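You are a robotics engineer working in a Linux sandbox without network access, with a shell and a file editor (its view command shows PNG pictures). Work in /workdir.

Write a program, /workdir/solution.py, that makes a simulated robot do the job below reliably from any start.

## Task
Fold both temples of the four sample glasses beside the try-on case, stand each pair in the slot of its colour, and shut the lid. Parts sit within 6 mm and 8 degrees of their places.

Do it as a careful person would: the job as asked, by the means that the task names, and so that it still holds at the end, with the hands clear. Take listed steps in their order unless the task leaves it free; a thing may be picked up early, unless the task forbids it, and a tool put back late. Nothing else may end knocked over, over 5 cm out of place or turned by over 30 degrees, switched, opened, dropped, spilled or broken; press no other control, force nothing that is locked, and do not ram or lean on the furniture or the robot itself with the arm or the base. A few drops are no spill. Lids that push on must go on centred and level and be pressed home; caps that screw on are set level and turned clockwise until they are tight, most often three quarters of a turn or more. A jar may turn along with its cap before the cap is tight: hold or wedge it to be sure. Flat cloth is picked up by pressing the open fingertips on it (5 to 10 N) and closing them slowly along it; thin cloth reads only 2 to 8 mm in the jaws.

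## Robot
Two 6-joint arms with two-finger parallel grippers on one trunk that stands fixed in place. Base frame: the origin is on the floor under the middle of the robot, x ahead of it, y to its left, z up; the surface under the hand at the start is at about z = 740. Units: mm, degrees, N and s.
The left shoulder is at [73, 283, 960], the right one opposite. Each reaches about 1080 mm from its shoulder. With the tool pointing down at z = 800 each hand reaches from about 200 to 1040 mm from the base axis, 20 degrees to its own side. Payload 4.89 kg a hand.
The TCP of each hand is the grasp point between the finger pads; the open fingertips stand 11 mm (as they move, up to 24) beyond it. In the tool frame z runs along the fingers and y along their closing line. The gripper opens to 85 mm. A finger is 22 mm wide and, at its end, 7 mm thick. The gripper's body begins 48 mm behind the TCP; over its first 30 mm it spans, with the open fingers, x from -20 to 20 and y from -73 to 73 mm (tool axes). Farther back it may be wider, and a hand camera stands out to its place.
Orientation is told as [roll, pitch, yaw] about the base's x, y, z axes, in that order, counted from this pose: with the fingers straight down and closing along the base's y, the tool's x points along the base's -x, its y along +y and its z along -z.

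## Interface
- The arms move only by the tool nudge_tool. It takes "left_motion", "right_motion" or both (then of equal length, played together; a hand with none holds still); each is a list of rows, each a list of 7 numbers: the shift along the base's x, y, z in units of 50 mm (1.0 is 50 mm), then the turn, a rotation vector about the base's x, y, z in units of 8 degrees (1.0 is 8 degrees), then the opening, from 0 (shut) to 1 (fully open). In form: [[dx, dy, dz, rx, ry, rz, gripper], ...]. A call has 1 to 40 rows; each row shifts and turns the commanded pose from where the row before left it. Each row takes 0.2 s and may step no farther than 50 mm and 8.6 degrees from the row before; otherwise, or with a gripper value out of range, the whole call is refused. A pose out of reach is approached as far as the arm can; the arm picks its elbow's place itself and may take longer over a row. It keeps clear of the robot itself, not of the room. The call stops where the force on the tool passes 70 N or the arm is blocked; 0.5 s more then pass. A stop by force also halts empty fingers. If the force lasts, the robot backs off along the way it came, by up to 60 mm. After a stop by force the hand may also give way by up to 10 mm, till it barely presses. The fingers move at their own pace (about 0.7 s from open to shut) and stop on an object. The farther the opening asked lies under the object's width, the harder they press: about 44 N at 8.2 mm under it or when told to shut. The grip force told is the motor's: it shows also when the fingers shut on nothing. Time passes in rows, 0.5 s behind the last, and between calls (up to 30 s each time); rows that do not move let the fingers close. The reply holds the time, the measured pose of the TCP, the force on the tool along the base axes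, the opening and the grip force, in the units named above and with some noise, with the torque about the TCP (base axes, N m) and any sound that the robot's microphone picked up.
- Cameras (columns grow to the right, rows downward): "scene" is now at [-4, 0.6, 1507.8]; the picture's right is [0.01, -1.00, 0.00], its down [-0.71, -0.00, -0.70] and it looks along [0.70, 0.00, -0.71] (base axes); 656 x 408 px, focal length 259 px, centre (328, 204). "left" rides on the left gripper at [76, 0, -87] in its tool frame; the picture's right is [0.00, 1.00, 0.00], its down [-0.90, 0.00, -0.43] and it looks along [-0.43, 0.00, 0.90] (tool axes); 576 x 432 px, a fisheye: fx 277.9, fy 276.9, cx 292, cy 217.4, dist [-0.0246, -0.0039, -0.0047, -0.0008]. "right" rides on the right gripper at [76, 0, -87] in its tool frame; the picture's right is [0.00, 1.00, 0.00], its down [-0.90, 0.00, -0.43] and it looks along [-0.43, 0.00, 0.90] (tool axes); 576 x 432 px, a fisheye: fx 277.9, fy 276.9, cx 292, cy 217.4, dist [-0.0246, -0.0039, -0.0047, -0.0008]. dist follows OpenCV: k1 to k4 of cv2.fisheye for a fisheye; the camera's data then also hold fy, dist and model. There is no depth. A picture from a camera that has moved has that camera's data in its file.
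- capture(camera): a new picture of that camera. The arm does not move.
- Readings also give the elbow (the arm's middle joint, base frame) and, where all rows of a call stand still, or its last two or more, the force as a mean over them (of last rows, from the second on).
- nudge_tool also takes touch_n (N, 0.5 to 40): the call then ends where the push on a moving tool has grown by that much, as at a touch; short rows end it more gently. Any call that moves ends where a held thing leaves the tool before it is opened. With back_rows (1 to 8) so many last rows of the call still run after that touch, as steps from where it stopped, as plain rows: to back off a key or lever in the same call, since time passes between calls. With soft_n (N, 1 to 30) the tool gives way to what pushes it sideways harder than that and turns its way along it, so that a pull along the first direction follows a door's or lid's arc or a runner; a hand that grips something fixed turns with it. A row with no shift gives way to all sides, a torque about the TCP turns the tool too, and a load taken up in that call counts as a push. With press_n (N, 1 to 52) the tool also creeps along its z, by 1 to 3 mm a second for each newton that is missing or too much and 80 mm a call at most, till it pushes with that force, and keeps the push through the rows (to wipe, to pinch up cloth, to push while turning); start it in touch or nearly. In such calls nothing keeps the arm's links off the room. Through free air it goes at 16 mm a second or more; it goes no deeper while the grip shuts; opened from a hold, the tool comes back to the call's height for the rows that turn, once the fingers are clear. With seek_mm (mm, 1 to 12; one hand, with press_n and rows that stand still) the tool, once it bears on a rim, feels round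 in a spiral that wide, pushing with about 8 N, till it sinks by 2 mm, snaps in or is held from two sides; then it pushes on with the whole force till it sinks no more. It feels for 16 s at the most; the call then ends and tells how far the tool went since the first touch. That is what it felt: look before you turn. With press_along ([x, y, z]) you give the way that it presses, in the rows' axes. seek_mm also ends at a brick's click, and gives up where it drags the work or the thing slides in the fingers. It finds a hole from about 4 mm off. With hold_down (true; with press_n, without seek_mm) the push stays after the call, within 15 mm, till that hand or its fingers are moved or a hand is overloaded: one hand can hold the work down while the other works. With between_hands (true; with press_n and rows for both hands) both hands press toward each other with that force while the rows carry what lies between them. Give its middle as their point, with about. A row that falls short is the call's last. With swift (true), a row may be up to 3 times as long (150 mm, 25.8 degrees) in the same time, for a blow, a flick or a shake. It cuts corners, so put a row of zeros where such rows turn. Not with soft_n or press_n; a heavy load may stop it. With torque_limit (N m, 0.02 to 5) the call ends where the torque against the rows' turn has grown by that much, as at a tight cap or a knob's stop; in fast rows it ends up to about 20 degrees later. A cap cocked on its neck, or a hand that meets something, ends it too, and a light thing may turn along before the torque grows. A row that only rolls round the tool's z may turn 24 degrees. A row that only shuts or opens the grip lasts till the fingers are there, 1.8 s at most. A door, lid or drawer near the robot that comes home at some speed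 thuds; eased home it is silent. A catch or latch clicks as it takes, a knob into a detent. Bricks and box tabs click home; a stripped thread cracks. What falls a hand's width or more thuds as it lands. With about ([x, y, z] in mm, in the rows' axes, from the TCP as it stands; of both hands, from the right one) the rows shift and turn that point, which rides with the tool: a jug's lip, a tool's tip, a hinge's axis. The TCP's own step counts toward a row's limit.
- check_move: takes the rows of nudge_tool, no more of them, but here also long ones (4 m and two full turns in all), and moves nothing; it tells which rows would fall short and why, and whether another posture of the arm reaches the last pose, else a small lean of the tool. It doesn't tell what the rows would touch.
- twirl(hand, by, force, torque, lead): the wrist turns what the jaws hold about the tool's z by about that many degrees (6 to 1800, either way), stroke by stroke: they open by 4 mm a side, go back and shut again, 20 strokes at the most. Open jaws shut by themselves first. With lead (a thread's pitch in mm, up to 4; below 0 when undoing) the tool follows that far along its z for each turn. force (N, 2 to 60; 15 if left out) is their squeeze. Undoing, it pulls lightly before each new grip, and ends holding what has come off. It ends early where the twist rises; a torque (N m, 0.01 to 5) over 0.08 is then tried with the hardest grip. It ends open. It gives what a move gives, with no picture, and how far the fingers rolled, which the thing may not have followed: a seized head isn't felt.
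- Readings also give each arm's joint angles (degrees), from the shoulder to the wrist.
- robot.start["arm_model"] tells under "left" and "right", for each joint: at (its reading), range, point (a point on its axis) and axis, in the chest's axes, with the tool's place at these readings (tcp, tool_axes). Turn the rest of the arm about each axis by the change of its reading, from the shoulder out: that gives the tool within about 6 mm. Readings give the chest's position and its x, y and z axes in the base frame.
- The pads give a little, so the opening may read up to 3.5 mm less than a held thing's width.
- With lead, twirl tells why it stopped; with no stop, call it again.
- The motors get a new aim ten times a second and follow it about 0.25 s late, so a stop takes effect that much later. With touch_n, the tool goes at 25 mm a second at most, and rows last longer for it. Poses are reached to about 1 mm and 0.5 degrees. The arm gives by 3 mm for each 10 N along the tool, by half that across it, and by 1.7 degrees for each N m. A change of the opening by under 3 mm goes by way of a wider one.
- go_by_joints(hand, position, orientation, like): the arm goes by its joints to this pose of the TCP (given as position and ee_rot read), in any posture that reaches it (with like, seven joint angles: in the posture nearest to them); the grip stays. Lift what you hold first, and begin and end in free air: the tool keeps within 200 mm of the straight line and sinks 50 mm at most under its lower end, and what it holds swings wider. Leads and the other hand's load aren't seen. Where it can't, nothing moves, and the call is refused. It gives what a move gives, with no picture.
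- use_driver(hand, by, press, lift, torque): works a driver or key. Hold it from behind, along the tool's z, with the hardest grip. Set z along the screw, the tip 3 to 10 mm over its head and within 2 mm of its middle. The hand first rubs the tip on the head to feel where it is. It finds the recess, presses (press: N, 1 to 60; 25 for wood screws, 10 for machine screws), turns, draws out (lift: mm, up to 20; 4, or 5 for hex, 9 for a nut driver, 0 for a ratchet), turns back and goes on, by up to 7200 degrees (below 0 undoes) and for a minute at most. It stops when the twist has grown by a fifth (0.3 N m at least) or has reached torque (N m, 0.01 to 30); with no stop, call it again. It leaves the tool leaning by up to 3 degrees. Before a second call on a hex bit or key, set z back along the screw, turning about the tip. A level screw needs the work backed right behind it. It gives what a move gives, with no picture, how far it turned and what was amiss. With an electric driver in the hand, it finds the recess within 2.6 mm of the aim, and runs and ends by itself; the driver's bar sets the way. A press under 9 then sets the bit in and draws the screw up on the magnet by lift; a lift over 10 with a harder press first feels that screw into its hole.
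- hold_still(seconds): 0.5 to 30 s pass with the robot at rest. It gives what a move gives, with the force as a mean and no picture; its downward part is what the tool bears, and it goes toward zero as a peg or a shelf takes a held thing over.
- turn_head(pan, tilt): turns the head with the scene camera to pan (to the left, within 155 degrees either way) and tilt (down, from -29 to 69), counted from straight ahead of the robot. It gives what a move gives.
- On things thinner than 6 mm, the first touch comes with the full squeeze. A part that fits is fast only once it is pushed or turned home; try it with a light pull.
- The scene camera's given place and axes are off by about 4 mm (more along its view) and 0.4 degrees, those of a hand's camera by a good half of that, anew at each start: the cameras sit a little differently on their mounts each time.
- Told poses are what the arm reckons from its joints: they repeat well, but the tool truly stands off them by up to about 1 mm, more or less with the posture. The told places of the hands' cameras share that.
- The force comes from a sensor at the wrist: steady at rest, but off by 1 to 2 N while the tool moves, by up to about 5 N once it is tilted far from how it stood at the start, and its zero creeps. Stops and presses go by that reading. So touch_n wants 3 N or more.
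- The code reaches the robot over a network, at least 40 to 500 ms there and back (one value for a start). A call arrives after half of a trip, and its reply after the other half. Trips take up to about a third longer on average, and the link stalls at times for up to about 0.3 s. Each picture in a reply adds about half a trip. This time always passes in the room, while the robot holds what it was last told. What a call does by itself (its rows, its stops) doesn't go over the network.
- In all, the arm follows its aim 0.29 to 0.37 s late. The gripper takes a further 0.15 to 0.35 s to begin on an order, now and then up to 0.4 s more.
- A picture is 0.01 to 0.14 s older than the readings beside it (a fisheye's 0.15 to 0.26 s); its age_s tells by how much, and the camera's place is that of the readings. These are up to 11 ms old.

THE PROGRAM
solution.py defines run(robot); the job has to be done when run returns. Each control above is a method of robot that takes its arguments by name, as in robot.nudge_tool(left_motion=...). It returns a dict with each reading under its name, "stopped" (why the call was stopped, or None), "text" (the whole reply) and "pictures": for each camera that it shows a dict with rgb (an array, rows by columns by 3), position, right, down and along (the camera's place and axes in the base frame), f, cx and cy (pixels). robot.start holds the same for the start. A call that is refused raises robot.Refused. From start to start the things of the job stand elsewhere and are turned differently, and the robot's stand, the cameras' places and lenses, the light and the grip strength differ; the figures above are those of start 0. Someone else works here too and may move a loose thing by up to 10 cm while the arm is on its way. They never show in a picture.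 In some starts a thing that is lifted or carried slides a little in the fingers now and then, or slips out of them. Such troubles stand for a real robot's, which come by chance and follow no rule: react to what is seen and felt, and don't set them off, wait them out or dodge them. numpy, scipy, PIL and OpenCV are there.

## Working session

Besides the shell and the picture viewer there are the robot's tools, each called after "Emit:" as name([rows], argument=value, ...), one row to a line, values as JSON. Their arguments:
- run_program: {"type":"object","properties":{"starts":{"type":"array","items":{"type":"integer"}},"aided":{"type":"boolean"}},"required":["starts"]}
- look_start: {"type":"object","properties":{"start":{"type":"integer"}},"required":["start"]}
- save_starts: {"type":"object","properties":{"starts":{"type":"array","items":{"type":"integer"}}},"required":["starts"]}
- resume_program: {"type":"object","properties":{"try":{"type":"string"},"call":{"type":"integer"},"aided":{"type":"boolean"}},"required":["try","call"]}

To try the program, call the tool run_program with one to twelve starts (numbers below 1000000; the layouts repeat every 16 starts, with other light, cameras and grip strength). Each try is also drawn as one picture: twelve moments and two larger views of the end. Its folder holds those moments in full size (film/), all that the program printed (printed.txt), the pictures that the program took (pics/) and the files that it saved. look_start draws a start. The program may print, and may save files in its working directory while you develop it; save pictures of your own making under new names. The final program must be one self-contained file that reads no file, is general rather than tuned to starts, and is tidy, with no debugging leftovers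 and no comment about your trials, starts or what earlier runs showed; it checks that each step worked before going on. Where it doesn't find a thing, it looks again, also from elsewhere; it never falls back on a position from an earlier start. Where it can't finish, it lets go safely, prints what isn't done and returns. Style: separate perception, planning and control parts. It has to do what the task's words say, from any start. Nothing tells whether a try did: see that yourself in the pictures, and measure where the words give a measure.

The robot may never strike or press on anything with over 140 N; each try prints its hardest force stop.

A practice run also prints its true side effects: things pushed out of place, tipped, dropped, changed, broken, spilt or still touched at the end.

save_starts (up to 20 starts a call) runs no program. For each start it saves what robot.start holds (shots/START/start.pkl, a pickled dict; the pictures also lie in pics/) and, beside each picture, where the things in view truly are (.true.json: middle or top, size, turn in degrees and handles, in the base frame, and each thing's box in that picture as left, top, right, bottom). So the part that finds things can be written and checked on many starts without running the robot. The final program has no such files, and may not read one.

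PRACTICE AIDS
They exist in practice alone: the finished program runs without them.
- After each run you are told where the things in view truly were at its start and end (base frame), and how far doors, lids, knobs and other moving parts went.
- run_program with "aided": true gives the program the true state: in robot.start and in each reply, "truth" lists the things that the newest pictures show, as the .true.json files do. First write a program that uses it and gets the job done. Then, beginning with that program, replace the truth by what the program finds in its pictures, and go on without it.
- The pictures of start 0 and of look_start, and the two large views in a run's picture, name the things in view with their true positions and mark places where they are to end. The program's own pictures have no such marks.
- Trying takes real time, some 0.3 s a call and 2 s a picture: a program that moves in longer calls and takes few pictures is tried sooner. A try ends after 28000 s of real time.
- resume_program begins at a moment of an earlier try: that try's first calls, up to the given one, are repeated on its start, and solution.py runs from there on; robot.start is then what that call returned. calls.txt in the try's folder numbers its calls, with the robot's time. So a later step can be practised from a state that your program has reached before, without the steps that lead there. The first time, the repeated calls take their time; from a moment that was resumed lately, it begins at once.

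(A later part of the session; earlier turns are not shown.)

View /workdir/pics/a.png

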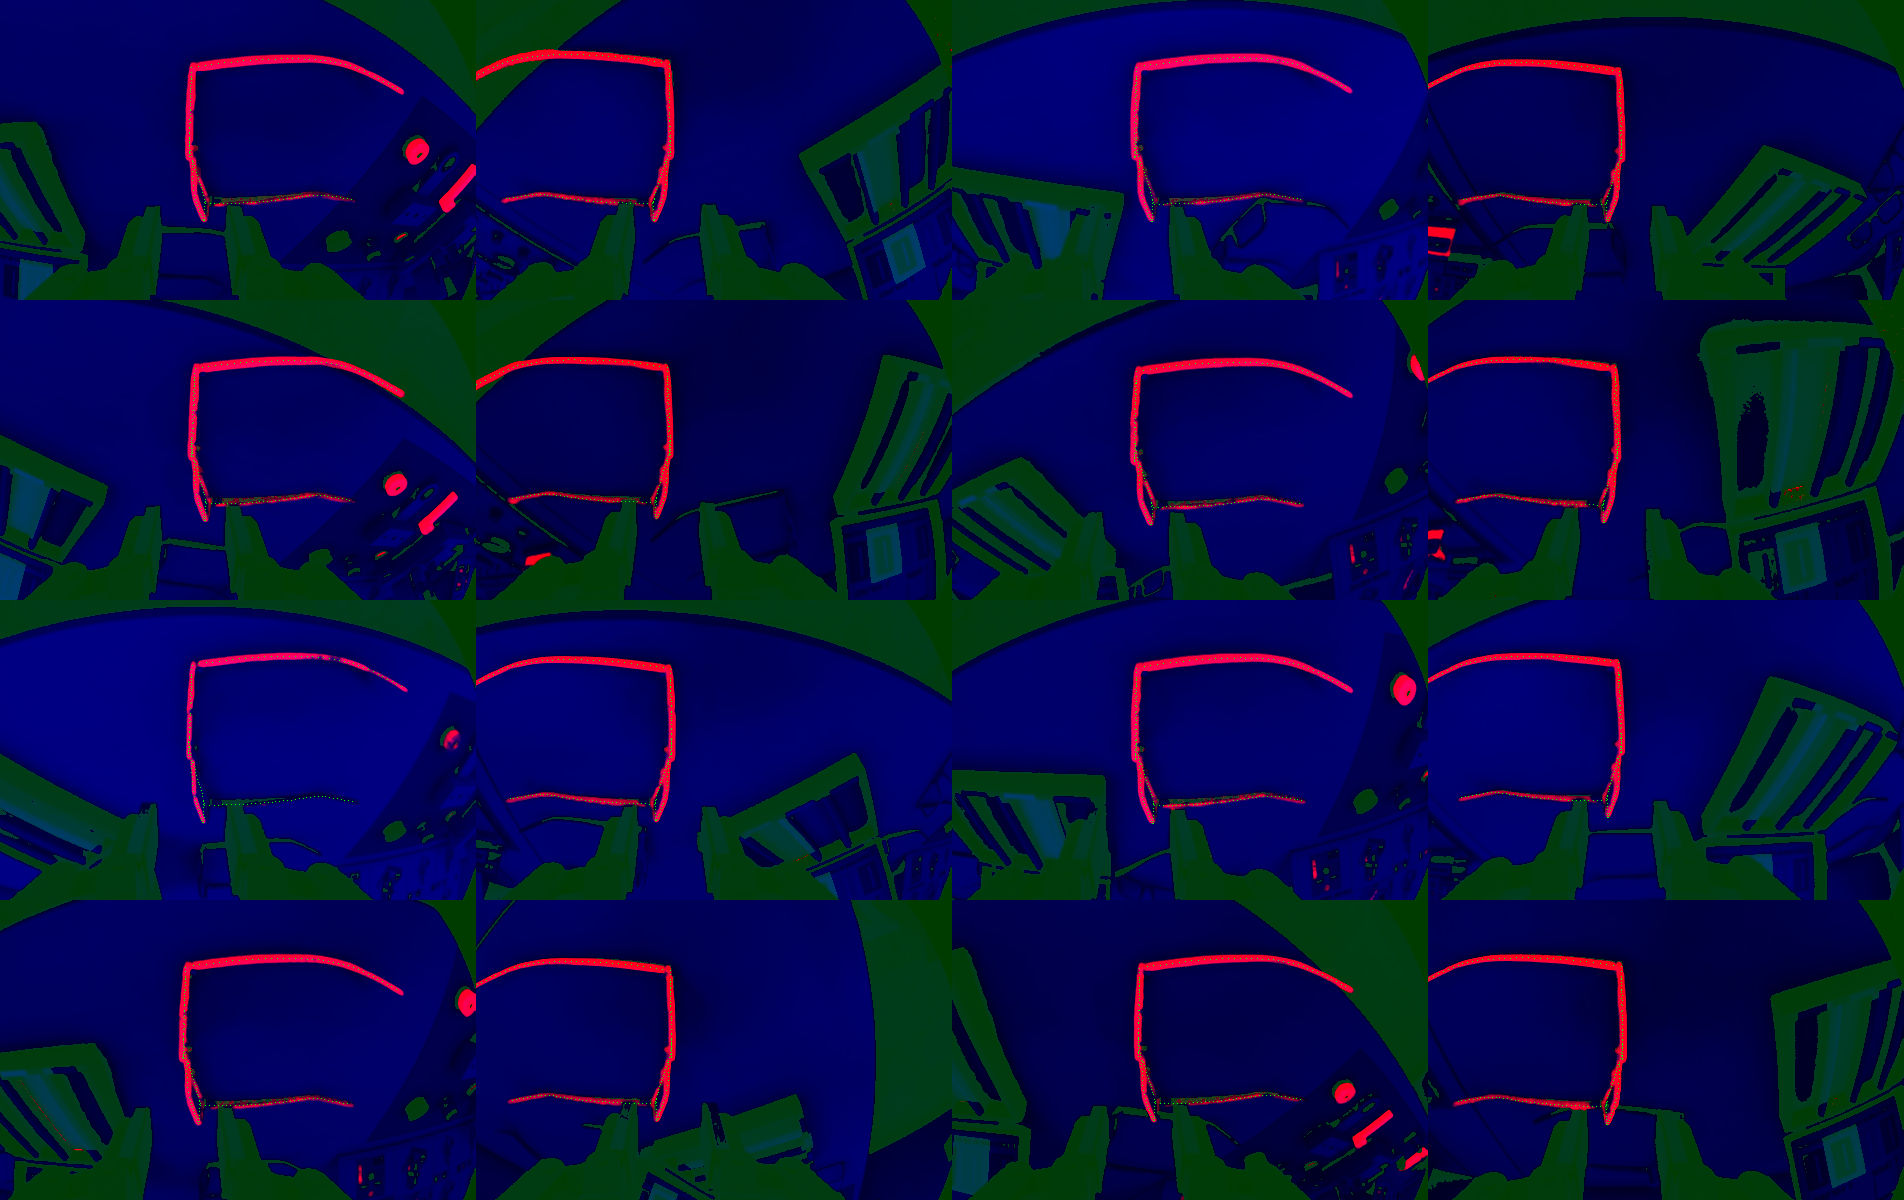

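```bash
cd /workdir && cat src/00_head.py
```

```text
"""Fold four pairs of glasses, stand each in the slot of its colour and shut the case.

One hand takes a pair by a rim and holds it just over the table while the shut fingers of
the other hand push the temples in. The first hand then lowers the pair into its slot.

Parts: shapes, perception, planning, control and the job. Lengths are in mm, angles in
degrees, and a pose is a 4 x 4 matrix in the robot's base frame unless it is said otherwise.
"""
import heapq
import itertools
from dataclasses import dataclass, replace
from functools import cached_property

import cv2
import numpy as np
from scipy.spatial import cKDTree
from scipy.spatial.transform import Rotation

HANDS = ("left", "right")
OUTWARD = {"left": 1, "right": -1}
OTHER = {"left": "right", "right": "left"}
TABLE_Z = 740.0


# ======================================================================================
# Shapes
# ======================================================================================

def shift(x=0.0, y=0.0, z=0.0):
    pose = np.eye(4)
    pose[:3, 3] = x, y, z
    return pose


def turn(x=0.0, y=0.0, z=0.0):
    """The turn by a rotation vector."""
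    pose = np.eye(4)
    pose[:3, :3] = cv2.Rodrigues(np.radians([x, y, z]))[0]
    return pose


def apply(pose, points):
    return np.asarray(points, float) @ pose[:3, :3].T + pose[:3, 3]


def inverse(pose):
    return np.linalg.inv(pose)


def yaw_of(pose):
    return float(np.degrees(np.arctan2(pose[1, 0], pose[0, 0])))


def lean_of(pose):
    return float(np.degrees(np.arccos(np.clip(pose[2, 2], -1, 1))))


def wrap(angle):
    return (angle + 180.0) % 360.0 - 180.0


def on_table(x, y, yaw, height=0.0):
    return shift(x, y, TABLE_Z + height) @ turn(z=yaw)


def rotation_between(start, end):
    return Rotation.from_matrix(end[:3, :3] @ start[:3, :3].T).as_rotvec(degrees=True)


def gap_between(start, end):
    """How far apart two poses are: the distance and the angle."""
    return np.linalg.norm(end[:3, 3] - start[:3, 3]), np.linalg.norm(rotation_between(start, end))


def blend(start, end, shares):
    """Poses on the straight way between two poses."""
    shares = np.asarray(shares, float)[:, None]
    poses = np.tile(np.eye(4), (len(shares), 1, 1))
    turns = Rotation.from_rotvec(shares * rotation_between(start, end), degrees=True)
    poses[:, :3, :3] = turns.as_matrix() @ start[:3, :3]
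    poses[:, :3, 3] = start[:3, 3] + shares * (end[:3, 3] - start[:3, 3])
    return poses


def polyline(corners, step):
    """Evenly spaced points along a line through the corners."""
    corners = np.asarray(corners, float)
    way = np.r_[0, np.cumsum(np.linalg.norm(np.diff(corners, axis=0), axis=1))]
    at = np.linspace(0, way[-1], max(2, int(round(way[-1] / step)) + 1))
    return np.stack([np.interp(at, way, column) for column in corners.T], axis=1)


@dataclass(frozen=True)
class Box:
    pose: np.ndarray
    low: tuple
    high: tuple

    def corners(self):
        return apply(self.pose, list(itertools.product(*zip(self.low, self.high))))


# The hand. A tool that points straight down, with its camera toward the robot:
TOOL_DOWN = np.diag([-1.0, 1.0, -1.0, 1.0])
FULL_OPENING = 85.0
FINGERTIP = 24.0                        # beyond the TCP, with the fingers nearly shut
FINGER_HALF_WIDTH, FINGER_THICKNESS = 11.0, 7.5
CAMERA_IN_TOOL = (76.0, 0.0, -87.0)


def pointing(heading, tilt):
    """The tool with its camera behind it, tilted so that it points toward the heading."""
    return turn(z=heading) @ turn(y=-tilt) @ TOOL_DOWN


def fingertips_at(point, heading, tilt):
    return shift(*point) @ pointing(heading, tilt) @ shift(z=-FINGERTIP)


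# A pair of glasses stands on its brow. Its frame lies under the middle of the front, with
# x along the front, y toward the temples and z up. A side is the sign of x.
SIDES = (-1, 1)
HINGE = (67.0, 6.5)
RIM_OUTLINE = [(16, 2.2), (60, 2.2), (63.5, 7), (63, 24), (61, 30), (57, 33.3), (51, 34.5),
               (26, 34.5), (20, 33.3), (15.5, 29), (13.3, 22), (11.5, 10), (12.5, 5), (16, 2.2)]
TEMPLE_LINE = [(3.5, 0, 5), (5.5, 30, 4.6), (6.2, 60, 3.8), (5.4, 84, 3), (3, 104, 2.8),
               (0.5, 116, 6), (-4.5, 141, 18)]        # outward of, behind and over the hinge
LENS_SLOPE = 5.7
FOLDED = 89.0


def front_depth(x):
    """The y of the curved front at x."""
    return -6.0 + 0.125 * np.maximum(np.abs(x) - 8, 0)


def front_wires(step):
    outlines = [[(side * x, z) for x, z in outline] for side in SIDES
                for outline in (RIM_OUTLINE, [(0, 4.5), (11, 4.5)], [(63.5, 5), (70, 5)])]
    lines = [polyline(outline, step) for outline in outlines]
    return [np.c_[line[:, 0], front_depth(line[:, 0]), line[:, 1]] for line in lines]


def hinge_frame(side, fold):
    """A temple's frame within its pair: x outward, y along the temple."""
    return shift(side * HINGE[0], HINGE[1]) @ turn(z=side * fold) @ np.diag([side, 1.0, 1.0, 1.0])


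@dataclass(frozen=True)
class Pair:
    colour: str
    pose: np.ndarray
    folds: tuple = (0.0, 0.0)           # of the temples, in the order of SIDES

    def fold_of(self, side):
        return self.folds[SIDES.index(side)]

    def wires(self, step):
        """The middle lines of all its parts, within the pair."""
        temple = polyline(TEMPLE_LINE, step)
        return front_wires(step) + [apply(hinge_frame(side, fold), temple)
                                    for side, fold in zip(SIDES, self.folds)]

    def points(self, step):
        return apply(self.pose, np.vstack(self.wires(step)))

    def boxes(self):
        hinges = [self.pose @ hinge_frame(side, fold) for side, fold in zip(SIDES, self.folds)]
        return ([Box(self.pose, (-71, -8, 0), (71, 4, 37))]
                + [Box(hinge, (0, 0, 0), (8, 112, 9)) for hinge in hinges]
                + [Box(hinge, (-6, 112, 0), (3, 143, 21)) for hinge in hinges])


# The case's frame lies on the table under its middle, with x along the slots toward the hinge.
SLOT_Y = {"red": 72.0, "yellow": 24.0, "teal": -24.0, "purple": -72.0}
COLOURS = tuple(SLOT_Y)
SLOT_HALF = (80.0, 18.0)
SLOT_FLOOR = 4.5
CASE_HALF = (88.0, 98.0)
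CASE_HEIGHT = 26.0
LABEL_HALF_WIDTH = 15.5
LID_LENGTH, LID_THICKNESS, LID_OPEN = 177.0, 25.0, 112.0
FOLDED_MIDDLE = 6.0                     # the y of the middle of a folded pair


def lid_frame(case, angle):
    """At the hinge, with the lid along -x and its outside toward z."""
    return case @ shift(CASE_HALF[0] + 1, 0, CASE_HEIGHT) @ turn(y=angle)


def tray_box(case):
    return Box(case, (-CASE_HALF[0], -CASE_HALF[1], 0), (*CASE_HALF, CASE_HEIGHT))


def lid_box(case, angle=LID_OPEN):
    return Box(lid_frame(case, angle), (-LID_LENGTH - 6, -CASE_HALF[1], 0),
               (0, CASE_HALF[1], LID_THICKNESS))


def seat_in(case, colour, reverse):
    """Where a folded pair stands in its slot, facing one way or the other."""
    return (case @ shift(0, SLOT_Y[colour], SLOT_FLOOR) @ turn(z=180.0 * reverse)
            @ shift(y=-FOLDED_MIDDLE))
```

```bash
cd /workdir && cat src/10_perception.py
```

```text
# ======================================================================================
# Perception
# ======================================================================================

TABLE_COLOUR = np.array([1.11, 1.0, 0.835])     # red, green and blue in neutral light


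@dataclass(frozen=True)
class Calibration:
    offset: tuple = (0.0, 0.0, 0.0)     # of the camera from its told place, in its own axes
    gains: tuple = (1.0, 1.0, 1.0)      # that undo its colour cast


class View:
    """A picture with the model of its camera."""

    def __init__(self, picture, calibration=Calibration()):
        self.picture = picture
        self.axes = np.array([picture[axis] for axis in ("right", "down", "along")], float)
        self.position = np.array(picture["position"], float) + calibration.offset @ self.axes
        self.focal = np.array([picture["f"], picture.get("fy", picture["f"])])
        self.centre = np.array([picture["cx"], picture["cy"]])
        self.rgb = picture["rgb"].astype(np.float32) * np.float32(calibration.gains)

    def project(self, points):
        local = (np.asarray(points, float) - self.position) @ self.axes.T
        across = np.linalg.norm(local[..., :2], axis=-1) + 1e-9
        angle = np.minimum(np.arctan2(across, local[..., 2]), 1.35)
        if self.picture.get("model") == "fisheye":
            radius = angle * np.polyval([*self.picture["dist"][::-1], 1.0], angle ** 2)
        else:
            radius = np.tan(angle)
        return local[..., :2] * (radius / across)[..., None] * self.focal + self.centre

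    def sees(self, points):
        pixels = self.project(points)
        inside = (pixels > 2).all(-1) & (pixels < np.array(self.rgb.shape[1::-1]) - 3).all(-1)
        if self.picture.get("model") == "fisheye":
            inside &= np.linalg.norm(pixels - self.centre, axis=-1) < 1.02 * self.focal[0]
        return inside

    def sample(self, image, points):
        return sample(image, self.project(points))

    def outline(self, box):
        """The pixels that a box covers."""
        corners = box.corners()
        edges = [polyline(corners[[i, i | bit]], 15) for i in range(8) for bit in (1, 2, 4)
                 if not i & bit]
        mask = np.zeros(self.rgb.shape[:2], np.uint8)
        hull = cv2.convexHull(self.project(np.vstack(edges)).round().astype(np.int32))
        return cv2.fillConvexPoly(mask, hull, 1).astype(bool)

    @cached_property
    def smooth(self):
        return cv2.GaussianBlur(self.rgb, (0, 0), 0.7)

    @cached_property
    def brightness(self):
        return self.smooth.max(axis=2)

    @cached_property
    def hues(self):
        """Red against green and green against blue."""
        red, green, blue = cv2.split(self.smooth)
        level = (red + green + blue) / 3 + 20
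        return (red - green) / level, (green - blue) / level

    @cached_property
    def colours(self):
        """For each colour, from 0 to 1, how plainly each pixel shows it."""
        a, b = self.hues
        strength = {"red": np.minimum(a - 0.7 * b - 0.06, 0.6 * a + 2.0 * b),
                    "yellow": np.minimum.reduce([0.7 * b - 0.13, b - 1.1 * a, 2 * a + 0.1]),
                    "teal": np.minimum(-a + 0.35 * b - 0.05, -1.3 * a - 0.9 * np.abs(b - 0.03) + 0.05),
                    "purple": np.minimum(-b + 0.3 * a - 0.02, 2 * a + 0.02)}
        return {colour: np.clip((value - 0.03) / 0.12, 0, 1) for colour, value in strength.items()}

    @cached_property
    def bare_table(self):
        a, b = self.hues
        return ((np.abs(a - 0.095) < 0.05) & (np.abs(b - 0.15) < 0.06)
                & (self.brightness > 50)).astype(np.float32)


def sample(image, pixels):
    grid = pixels.reshape(-1, pixels.shape[-2], 2).astype(np.float32)
    values = cv2.remap(image, grid[..., 0], grid[..., 1], cv2.INTER_LINEAR)
    return values.reshape(pixels.shape[:-1] + image.shape[2:])


def robust_step(errors, values, spread, scale, weights=1.0):
    """One Gauss-Newton step on errors(values); the values are held to 0 by their spread."""
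    now = errors(values)
    jacobian = np.stack([(errors(values + 0.05 * unit) - now) / 0.05 for unit in np.eye(len(values))], 1)
    weights = weights / (1 + (now / scale) ** 2) ** 2
    prior = 1 / np.asarray(spread, float) ** 2
    normal = jacobian.T @ (jacobian * weights[:, None]) + np.diag(prior)
    return values - np.linalg.solve(normal, jacobian.T @ (weights * now) + prior * values)


def edge_samples(edges, step):
    """Points on edges (start, end, a direction to the bright side), each with two neighbours."""
    rows = []
    for start, end, bright in edges:
        points = polyline([start, end], step)
        along = (points[-1] - points[0]) / np.linalg.norm(points[-1] - points[0])
        rows.append(np.stack([points, points + along, points + bright], axis=1))
    return np.vstack(rows)


def fit_edges(brightness, project, spread, reaches):
    """Fit the values with which project(values) puts edge samples on dark-to-bright edges.

    Returns them and, for each sample, whether it lies on an edge.
    """
    image = np.log(brightness + 15)
    values = np.zeros(len(spread))
    for reach in reaches:
        at, along, bright = np.moveaxis(project(values), 1, 0)
        normal = (along - at)[:, ::-1] * [1, -1]
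        normal *= (np.sign(((bright - at) * normal).sum(1)) / np.linalg.norm(normal, axis=1))[:, None]
        offsets = np.arange(-reach - 1, reach + 1.01, 0.25)
        profiles = sample(brightness, at[:, None] + offsets[:, None] * normal[:, None])
        rise = profiles[:, 8:] - profiles[:, :-8]
        best = rise.argmax(1)
        found = at + offsets[4:-4][best, None] * normal
        clear = sample(image, found + 2 * normal) - sample(image, found - 2 * normal) > 0.15

        def errors(trial):
            return ((project(trial)[:, 0] - found) * normal).sum(1)

        for _ in range(4):
            values = robust_step(errors, values, spread, max(1.0, reach / 3), clear)
    return values, clear & (np.abs(errors(values)) < 1.5)


def camera_offset(pictures, tool, opening):
    """Find where a hand's camera sits from the outlines of its own open fingers.

    The pictures have different backgrounds; the last one was taken with the tool at `tool`.
    """
    view = View(pictures[-1])
    brightness = np.max([View(picture).brightness for picture in pictures], axis=0)
    near, tip, edges = FINGER_HALF_WIDTH, 10.0, []
    for side in SIDES:
        inner, outer = side * opening / 2, side * (opening / 2 + FINGER_THICKNESS)
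        edges += [((near, inner + side * 1.5, tip), (near, outer - side * 1.5, tip), (0, 0, 1)),
                  ((near, outer, tip - 2), (near, outer, tip - 9), (0, side, 0)),
                  ((near - 3, inner, tip), (4 - near, inner, tip), (0, -side, 0)),
                  ((-near, inner, tip - 5), (-near, inner, tip - 25), (0, -side, 0))]
    samples = apply(tool, edge_samples(edges, 0.7))
    offset, on_edge = fit_edges(brightness, lambda values: view.project(samples - values @ view.axes),
                                (3, 3, 3), (20, 10, 5, 3, 2))
    return tuple(offset) if on_edge.mean() > 0.6 else None


def colour_gains(views, case):
    """The gains that give the table beside the case its own colour."""
    ring = apply(case, [(x, side * y, 0) for x in range(-80, 81, 10) for y in range(130, 230, 10)
                        for side in SIDES])
    pixels = np.vstack([view.sample(view.smooth, ring)[view.sees(ring)] for view in views])
    pixels = pixels[(pixels.max(1) >= 0.6 * np.percentile(pixels.max(1), 80)) & (pixels.min(1) > 1)]
    return tuple(TABLE_COLOUR / np.median(pixels / pixels[:, 1:2], axis=0))


class Map:
    """A grid of cells over the table in front of the robot."""

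    def __init__(self, cell):
        self.cell = cell
        self.xs, self.ys = np.arange(350, 1250, cell), np.arange(-650, 650, cell)

    def points(self, height):
        x, y = np.meshgrid(self.xs, self.ys, indexing="ij")
        return np.stack([x, y, np.full(x.shape, TABLE_Z + height)], axis=-1)

    def sum_at(self, layer, offsets):
        """For each cell, the mean of the layer at these offsets from it."""
        steps = np.round(np.asarray(offsets)[:, :2] / self.cell).astype(int)
        reach = np.abs(steps).max()
        kernel = np.zeros((2 * reach + 1,) * 2, np.float32)
        np.add.at(kernel, tuple((steps + reach).T), 1 / len(steps))
        return cv2.filter2D(layer, -1, kernel, borderType=cv2.BORDER_CONSTANT)

    def peak(self, scores):
        i, j = np.unravel_index(scores.argmax(), scores.shape)
        return float(scores[i, j]), self.xs[i], self.ys[j]


def search_case(view):
    """Look all over the table for the four coloured slots; gives a rough pose or None."""
    grid = Map(4.0)
    points = grid.points(SLOT_FLOOR + 6)
    layers = {colour: view.sample(view.colours[colour], points) for colour in COLOURS}
    best = (0.0,)
    for yaw in range(-90, 91, 4):
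        shares = []
        for colour, middle in SLOT_Y.items():
            floor = [(x, middle + y, 0) for x in range(-84, 85, 4) for y in (-10, -5, 0, 5, 10)]
            shares.append(grid.sum_at(layers[colour], apply(turn(z=yaw), floor)))
        best = max(best, (*grid.peak(np.sqrt(np.abs(shares)).mean(0) ** 2), yaw))
    return on_table(*best[1:]) if best[0] > 0.4 else None


def fit_case(view, guess):
    """Fit the outline of the tray and its coloured labels; gives the pose or None."""
    (front, half), top = CASE_HALF, CASE_HEIGHT
    eye = apply(inverse(guess), view.position)
    height = 1.0 if eye[0] < -front else top
    edges = [((-front, 6 - half, height), (-front, half - 6, height), (-1, 0, 0))]
    for side in SIDES:
        height = 1.0 if side * eye[1] > half else top
        edges.append(((6 - front, side * half, height), (front - 20, side * half, height), (0, side, 0)))
    for middle in SLOT_Y.values():
        edges.append(((7 - front, middle - 12, top), (7 - front, middle + 12, top), (-1, 0, 0)))
        for side in SIDES:
            end = middle + side * LABEL_HALF_WIDTH
            edges.append(((2 - front, end, top), (6 - front, end, top), (0, -side, 0)))
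    samples = edge_samples(edges, 2.5)
    samples = samples[view.sees(apply(guess, samples[:, 0]))]
    if len(samples) < 120:
        return None

    def pose(values):
        return guess @ shift(*values[:2]) @ turn(z=values[2])

    values, on_edge = fit_edges(view.brightness, lambda trial: view.project(apply(pose(trial), samples)),
                                (20, 20, 10), (18, 12, 7, 4, 3, 2))
    lengthwise = np.abs(samples[:, 1, 0] - samples[:, 0, 0]) > 0.5
    good = min(on_edge[lengthwise].sum(), on_edge[~lengthwise].sum()) > 35
    return pose(values) if good and slots_seen(view, pose(values)) >= 3 else None


def slots_seen(view, case):
    """How many of the labels show their colour where the case's pose says."""
    labels = {colour: apply(case, [(4 - CASE_HALF[0], middle + y, CASE_HEIGHT) for y in range(-12, 13, 3)])
              for colour, middle in SLOT_Y.items()}
    return sum(view.sample(view.colours[colour], points).mean() > 0.5 for colour, points in labels.items())


class Sighting:
    """The pixels of a view that can belong to the pair of one colour."""

    def __init__(self, view, colour, case):
        self.view = view
        middle = SLOT_Y[colour]
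        painted = [Box(case, (-SLOT_HALF[0] - 2, middle - SLOT_HALF[1] - 2, SLOT_FLOOR),
                       (SLOT_HALF[0] + 2, middle + SLOT_HALF[1] + 2, SLOT_FLOOR + 2)),
                   Box(case, (-CASE_HALF[0] - 3, middle - 19, CASE_HEIGHT - 1),
                       (11 - CASE_HALF[0], middle + 19, CASE_HEIGHT + 1)),
                   Box(lid_frame(case, LID_OPEN), (-85, 0.85 * middle - 25, 16), (-20, 0.85 * middle + 25, 23))]
        alike = np.any([view.outline(box) for box in painted], axis=0)
        self.colour = view.colours[colour] * ~alike
        dark = view.brightness < 0.42 * np.percentile(view.brightness, 85)
        self.hidden = (alike | (dark & (self.colour < 0.3))).astype(np.float32)
        rows, columns = np.nonzero(self.colour > 0.1)
        self.pixels = np.c_[columns, rows].astype(float)
        self.weights = self.colour[rows, columns]

    @cached_property
    def nearby_colour(self):
        return cv2.dilate(self.colour, np.ones((3, 3), np.uint8))

    def shown(self, points):
        """For each point: whether it is in plain view, and how well its colour shows."""
        colour = self.view.sample(self.nearby_colour, points)
        plain = self.view.sees(points) & ((self.view.sample(self.hidden, points) < 0.5) | (colour > 0.5))
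        return plain, np.minimum(1.5 * colour, 1) * plain


def match_of(pair, sightings):
    """The share of the pair in plain view that shows its colour, and the share in plain view."""
    points = pair.points(3.0)
    plain, colour = np.array([sighting.shown(points) for sighting in sightings], float).sum((0, 2))
    return colour / (plain + 10), plain / len(points)


# How far a fit may take a pair from its guess: shifts, turns and the folds of the temples.
STANDING = (30, 30, 0.02, 0.02, 0.02, 20, 2, 2)
ANYHOW = (20, 20, 20, 15, 15, 15, 10, 10)


def fit_pair(guess, sightings, spread, reaches=(12, 8, 6, 4, 4, 3, 3)):
    """Fit the wire model of a pair to the pixels of its colour, which lie within reach of it."""
    def model(values):
        return replace(guess, pose=guess.pose @ shift(*values[:3]) @ turn(*values[3:6]),
                       folds=tuple(guess.folds + values[6:]))

    ends = np.cumsum([len(wire) for wire in guess.wires(1.5)]) - 1
    neighbour = np.arange(ends[-1] + 1) + 1
    neighbour[ends] = ends - 1
    values = np.zeros(8)
    for reach in reaches:
        points, links, weights = model(values).points(1.5), [], []
        for sighting in sightings:
            view = sighting.view
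            at = view.project(points)
            size = np.linalg.norm(points - view.position, axis=1) / view.focal[0]
            distance, index = cKDTree(at).query(sighting.pixels, distance_upper_bound=2 * reach / size.min())
            near = np.isfinite(distance)
            index, pixels = index[near], sighting.pixels[near]
            along = at[neighbour[index]] - at[index]
            along /= np.linalg.norm(along, axis=1, keepdims=True) + 1e-9
            away = pixels - at[index]
            beyond = np.abs((away * along).sum(1)) * size[index] > 1.5
            normal = np.where(beyond[:, None], away / (distance[near, None] + 1e-9), along[:, ::-1] * [1, -1])
            links.append((view, index, pixels, normal * size[index, None]))
            weights.append(sighting.weights[near] * np.minimum(size[index], 0.7) ** 2 / 8)

        def errors(trial):
            moved = model(trial).points(1.5)
            return np.concatenate([((view.project(moved)[index] - pixels) * normal).sum(1)
                                   for view, index, pixels, normal in links])

        for _ in range(2):
            values = robust_step(errors, values, spread, 1.5 * reach, np.concatenate(weights))
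    return model(values)


def search_pair(colour, sightings):
    """Look all over the table for an open pair; gives it or None."""
    grid = Map(3.0)
    wire = np.vstack(Pair(colour, np.eye(4)).wires(3.0))
    levels = {4.0: wire[wire[:, 2] < 10], 33.0: wire[wire[:, 2] > 28]}
    guesses = []
    for sighting in sightings:
        ridges = cv2.GaussianBlur(sighting.colour, (0, 0), 1.5) - cv2.GaussianBlur(sighting.colour, (0, 0), 8)
        layers = {height: sighting.view.sample(ridges, grid.points(height)) for height in levels}
        peaks = [(*grid.peak(sum(len(part) * grid.sum_at(layers[height], apply(turn(z=yaw), part))
                                 for height, part in levels.items())), yaw) for yaw in range(0, 360, 5)]
        guesses += [Pair(colour, on_table(*peak[1:])) for peak in sorted(peaks)[-2:]]
    fits = [fit_pair(guess, sightings, STANDING) for guess in guesses]
    return max(fits, key=lambda pair: np.prod(match_of(pair, sightings)))
```

```bash
cd /workdir && cat ptest.py && cat dev/base.py && ls -R . | head -80 && cat solution.py | head -120
```

```text
import sys,glob,pickle,time
src=''.join(open(f).read() for f in sorted(glob.glob('src/[01]*.py')))
exec(compile(src,'src','exec'))
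def tool_of(r,h): return shift(*r[h+'_position'])@turn(z=r[h+'_ee_rot'][2])@turn(y=r[h+'_ee_rot'][1])@turn(x=r[h+'_ee_rot'][0])@TOOL_DOWN
def save(f,im): cv2.imwrite(f,np.ascontiguousarray(np.clip(im,0,255).astype(np.uint8)[:,:,::-1]))
def rel(a,b): d=inverse(a)@b; return np.r_[d[:3,3],yaw_of(d)].round(1)
if __name__=='__main__':
  ims=[]
  for s in (0,2,3,4,5,6,7,8):
    R=[pickle.load(open(f,'rb')) for f in sorted(glob.glob(f'runs/007_start{s}/cap*.pkl'))]
    T=R[0]['truth']; c=[t for t in T if t['name']=='try-on case'][0]; true=on_table(*c['centre'][:2],c['yaw']+90)
    t0=time.time(); case=search_case(View(R[0]['pictures']['scene'])); print(s,'scene',rel(true,case),round(time.time()-t0,1))
    for h,k in(('left',1),('right',5)):
        P=[R[i]['pictures'][h] for i in range(k,k+4)]
        off=camera_offset([P[0],P[1],R[0]['pictures'][h]],tool_of(R[0],h),R[0][h+'_opening'])
        g=colour_gains([View(p) for p in P[:2]],case)
        cal=Calibration(off or (0,0,0),g); V=[View(p,cal) for p in P]
        fits=[fit_case(v,case) for v in (V[0],V[3])]
        print('  ',h,np.round(off,1) if off else None,np.round(g,2),[None if f is None else rel(true,f).tolist() for f in fits])
        for col in (('yellow','purple') if h=='left' else ('teal','red')):
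            t0=time.time(); S=[Sighting(v,col,true) for v in V[:2]]; p=search_pair(col,S)
            gl=min([t for t in T if 'glasses' in t['name']],key=lambda t:np.linalg.norm(np.array(t['centre'])-p.pose[:3,3])); gt=on_table(*gl['centre'][:2],gl['yaw'])
            out=f"      {col} {rel(gt,p.pose)} {np.round(p.folds,1)} {np.round(match_of(p,S),2)} {time.time()-t0:.1f}s"
            if col in('yellow','teal'):
                S=[Sighting(V[2],col,true)]; p=fit_pair(p,S,STANDING); out+=f" close {rel(gt,p.pose)} {np.round(p.folds,1)} {np.round(match_of(p,S),2)}"
                im=np.dstack([S[0].colour*255,S[0].hidden*60,S[0].colour*0+V[2].brightness*.5])
                for u in V[2].project(p.points(4)).round().astype(int): cv2.circle(im,tuple(u),0,(0,255,0))
                ims.append(im[40:340,100:576])
            print(out)
  save('pics/a.png',np.vstack([np.hstack(ims[i:i+4]) for i in range(0,16,4)]))
import numpy as np, cv2, pickle
from scipy.spatial.transform import Rotation as Rot
R0=np.diag([-1.,1,-1])
def rpy(r,p,y): return Rot.from_euler('xyz',[r,p,y],degrees=True).as_matrix()@R0
def Rz(a): return Rot.from_euler('z',a,degrees=True).as_matrix()
def Rx(a): return Rot.from_euler('x',a,degrees=True).as_matrix()
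def Ry(a): return Rot.from_euler('y',a,degrees=True).as_matrix()
class B:
    def __init__(s,robot):
        s.r=robot; s.last=robot.start; s.g={h:min(1,robot.start[h+'_opening']/85) for h in('left','right')}; s.n=0
        s.truth=robot.start.get('truth')
    def pose(s,h): return np.array(s.last[h+'_position']),rpy(*s.last[h+'_ee_rot'])
    def take(s,r):
        if 'left_position' in r: s.last=r
        if r.get('truth') is not None: s.truth=r['truth']
        return r
    def rows(s,h,way,step=40,turn=8):
        p,R=s.pose(h); out=[]
        for q,Q,g in way:
            q=np.array(q,float); rv=Rot.from_matrix(Q@R.T).as_rotvec(degrees=True)
            n=int(max(1,np.ceil(np.linalg.norm(q-p)/step),np.ceil(np.linalg.norm(rv)/turn)))
            if g is not None: s.g[h]=g/85
            out+=[[*map(float,(q-p)/50/n),*map(float,rv/8/n),float(s.g[h])]]*n
            p,R=q,Q
        return out
    def go(s,h,way,step=40,turn=8,**k):
        rows=s.rows(h,way,step,turn)
        for i in range(0,len(rows),40):
            r=s.take(s.r.nudge_tool(**{h+'_motion':rows[i:i+40]},**k))
            if r['stopped']: break
        s.say(h)
        return r
    def say(s,h):
        r=s.last
        print(h,r['clock'],r[h+'_position'],r[h+'_ee_rot'],'F',r[h+'_wrist_force'],'T',r[h+'_wrist_torque'],'o',r[h+'_opening'],r[h+'_grasp_force'],'J',r[h+'_joint angles'],r['stopped'],list(r.get('pictures',{})))
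    def cap(s,c):
        r=s.take(s.r.capture(camera=c)); s.n+=1
        pickle.dump(r,open(f'cap{s.n:03d}_{c}.pkl','wb'))
        return r['pictures'][c]
    def things(s,*w):
        t=s.truth
        if isinstance(t,dict): t=t['things']
        return [x for x in t if all(k in x['name'] for k in w)]
def lookpose(target,dist,yaw,pitch):
    # camera axis through target; pitch 0 = camera looks straight down, positive looks forward
    R=Rz(yaw)@Ry(25.5-pitch)@R0
    al=R@np.array([-0.431,0,0.902])
    return np.array(target)-al*dist-R@np.array([76,0,-87.]),R
.:
dev
mont.py
pics
ptest.py
runs
shots
solution.py
src
start0
summ.py
t1.py
t2.py
t3.py
t4.py
t5.py
tile.py

./dev:
base.py
cam.py

./pics:
a.png
b.png
m.png

./runs:
002_start1
003_start1
004_start1
005_start1
006_start1
007_start0
007_start2
007_start3
007_start4
007_start5
007_start6
007_start7
007_start8

./runs/002_start1:
pics

./runs/002_start1/pics:
000_left.json
000_left.png
000_right.json
000_right.png
000_scene.json
000_scene.png

./runs/003_start1:
calls.txt
cap001_left.pkl
film
film.png
pics
printed.txt
solution.py

./runs/003_start1/film:
00_0s.png
01_0s.png
02_0s.png
03_0s.png
04_0s.png
05_0s.png
06_3s.png
07_3s.png
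08_3s.png
09_3s.png
10_3s.png
11_3s.png

./runs/003_start1/pics:
000_left.json
000_left.png
import numpy as np, cv2, pickle
from scipy.spatial.transform import Rotation as Rot
R0=np.diag([-1.,1,-1])
def rpy(r,p,y): return Rot.from_euler('xyz',[r,p,y],degrees=True).as_matrix()@R0
def Rz(a): return Rot.from_euler('z',a,degrees=True).as_matrix()
def Rx(a): return Rot.from_euler('x',a,degrees=True).as_matrix()
def Ry(a): return Rot.from_euler('y',a,degrees=True).as_matrix()
class B:
    def __init__(s,robot):
        s.r=robot; s.last=robot.start; s.g={h:min(1,robot.start[h+'_opening']/85) for h in('left','right')}; s.n=0
        s.truth=robot.start.get('truth')
    def pose(s,h): return np.array(s.last[h+'_position']),rpy(*s.last[h+'_ee_rot'])
    def take(s,r):
        if 'left_position' in r: s.last=r
        if r.get('truth') is not None: s.truth=r['truth']
        return r
    def rows(s,h,way,step=40,turn=8):
        p,R=s.pose(h); out=[]
        for q,Q,g in way:
            q=np.array(q,float); rv=Rot.from_matrix(Q@R.T).as_rotvec(degrees=True)
            n=int(max(1,np.ceil(np.linalg.norm(q-p)/step),np.ceil(np.linalg.norm(rv)/turn)))
            if g is not None: s.g[h]=g/85
            out+=[[*map(float,(q-p)/50/n),*map(float,rv/8/n),float(s.g[h])]]*n
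            p,R=q,Q
        return out
    def go(s,h,way,step=40,turn=8,**k):
        rows=s.rows(h,way,step,turn)
        for i in range(0,len(rows),40):
            r=s.take(s.r.nudge_tool(**{h+'_motion':rows[i:i+40]},**k))
            if r['stopped']: break
        s.say(h)
        return r
    def say(s,h):
        r=s.last
        print(h,r['clock'],r[h+'_position'],r[h+'_ee_rot'],'F',r[h+'_wrist_force'],'T',r[h+'_wrist_torque'],'o',r[h+'_opening'],r[h+'_grasp_force'],'J',r[h+'_joint angles'],r['stopped'],list(r.get('pictures',{})))
    def cap(s,c):
        r=s.take(s.r.capture(camera=c)); s.n+=1
        pickle.dump(r,open(f'cap{s.n:03d}_{c}.pkl','wb'))
        return r['pictures'][c]
    def things(s,*w):
        t=s.truth
        if isinstance(t,dict): t=t['things']
        return [x for x in t if all(k in x['name'] for k in w)]
def lookpose(target,dist,yaw,pitch):
    # camera axis through target; pitch 0 = camera looks straight down, positive looks forward
    R=Rz(yaw)@Ry(25.5-pitch)@R0
    al=R@np.array([-0.431,0,0.902])
    return np.array(target)-al*dist-R@np.array([76,0,-87.]),R
def hand(tip,heading,tilt,ext=24):
    R=Rz(heading)@Ry(-tilt)@R0
    return np.array(tip)-R[:,2]*ext,R
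def run(robot):
    b=B(robot); b.say=lambda h:None
    pickle.dump(robot.start,open('cap000_start.pkl','wb'))
    c=[t for t in b.things('case') if 'size' in t][0]; C=np.array(c['centre']); cy=c['yaw']+90
    for h,s in (('left',1),('right',-1)):
        b.go(h,[([min(C[0]-40,720),C[1]+s*220,1010],rpy(0,0,0),85)]); b.cap(h)
        b.go(h,[([850,C[1]+s*220,1010],rpy(0,0,-s*20),85)]); b.cap(h)
        gs=sorted([t for t in b.things('glasses') if s*(t['centre'][1]-C[1])>0],key=lambda t:t['centre'][0])
        g=gs[0]; o=np.array([*g['centre'][:2],740]); yaw=g['yaw']
        p,R=hand(o+Rz(yaw)@np.array([-32*s,-2,21]),yaw+(-6 if s>0 else 186),22)
        b.go(h,[([p[0],p[1],1000],R,30),(p+[0,0,70],R,30)]); b.cap(h)
        p,R=hand([*C[:2],850]+Rz(cy)@np.array([-32,24*s,0]),cy,22)
        b.go(h,[(b.pose(h)[0]+[0,0,60],b.pose(h)[1],10),(p,R,10)]); b.cap(h)
        b.go(h,[([520,C[1]+s*280,1010],rpy(0,0,0),85)])
```

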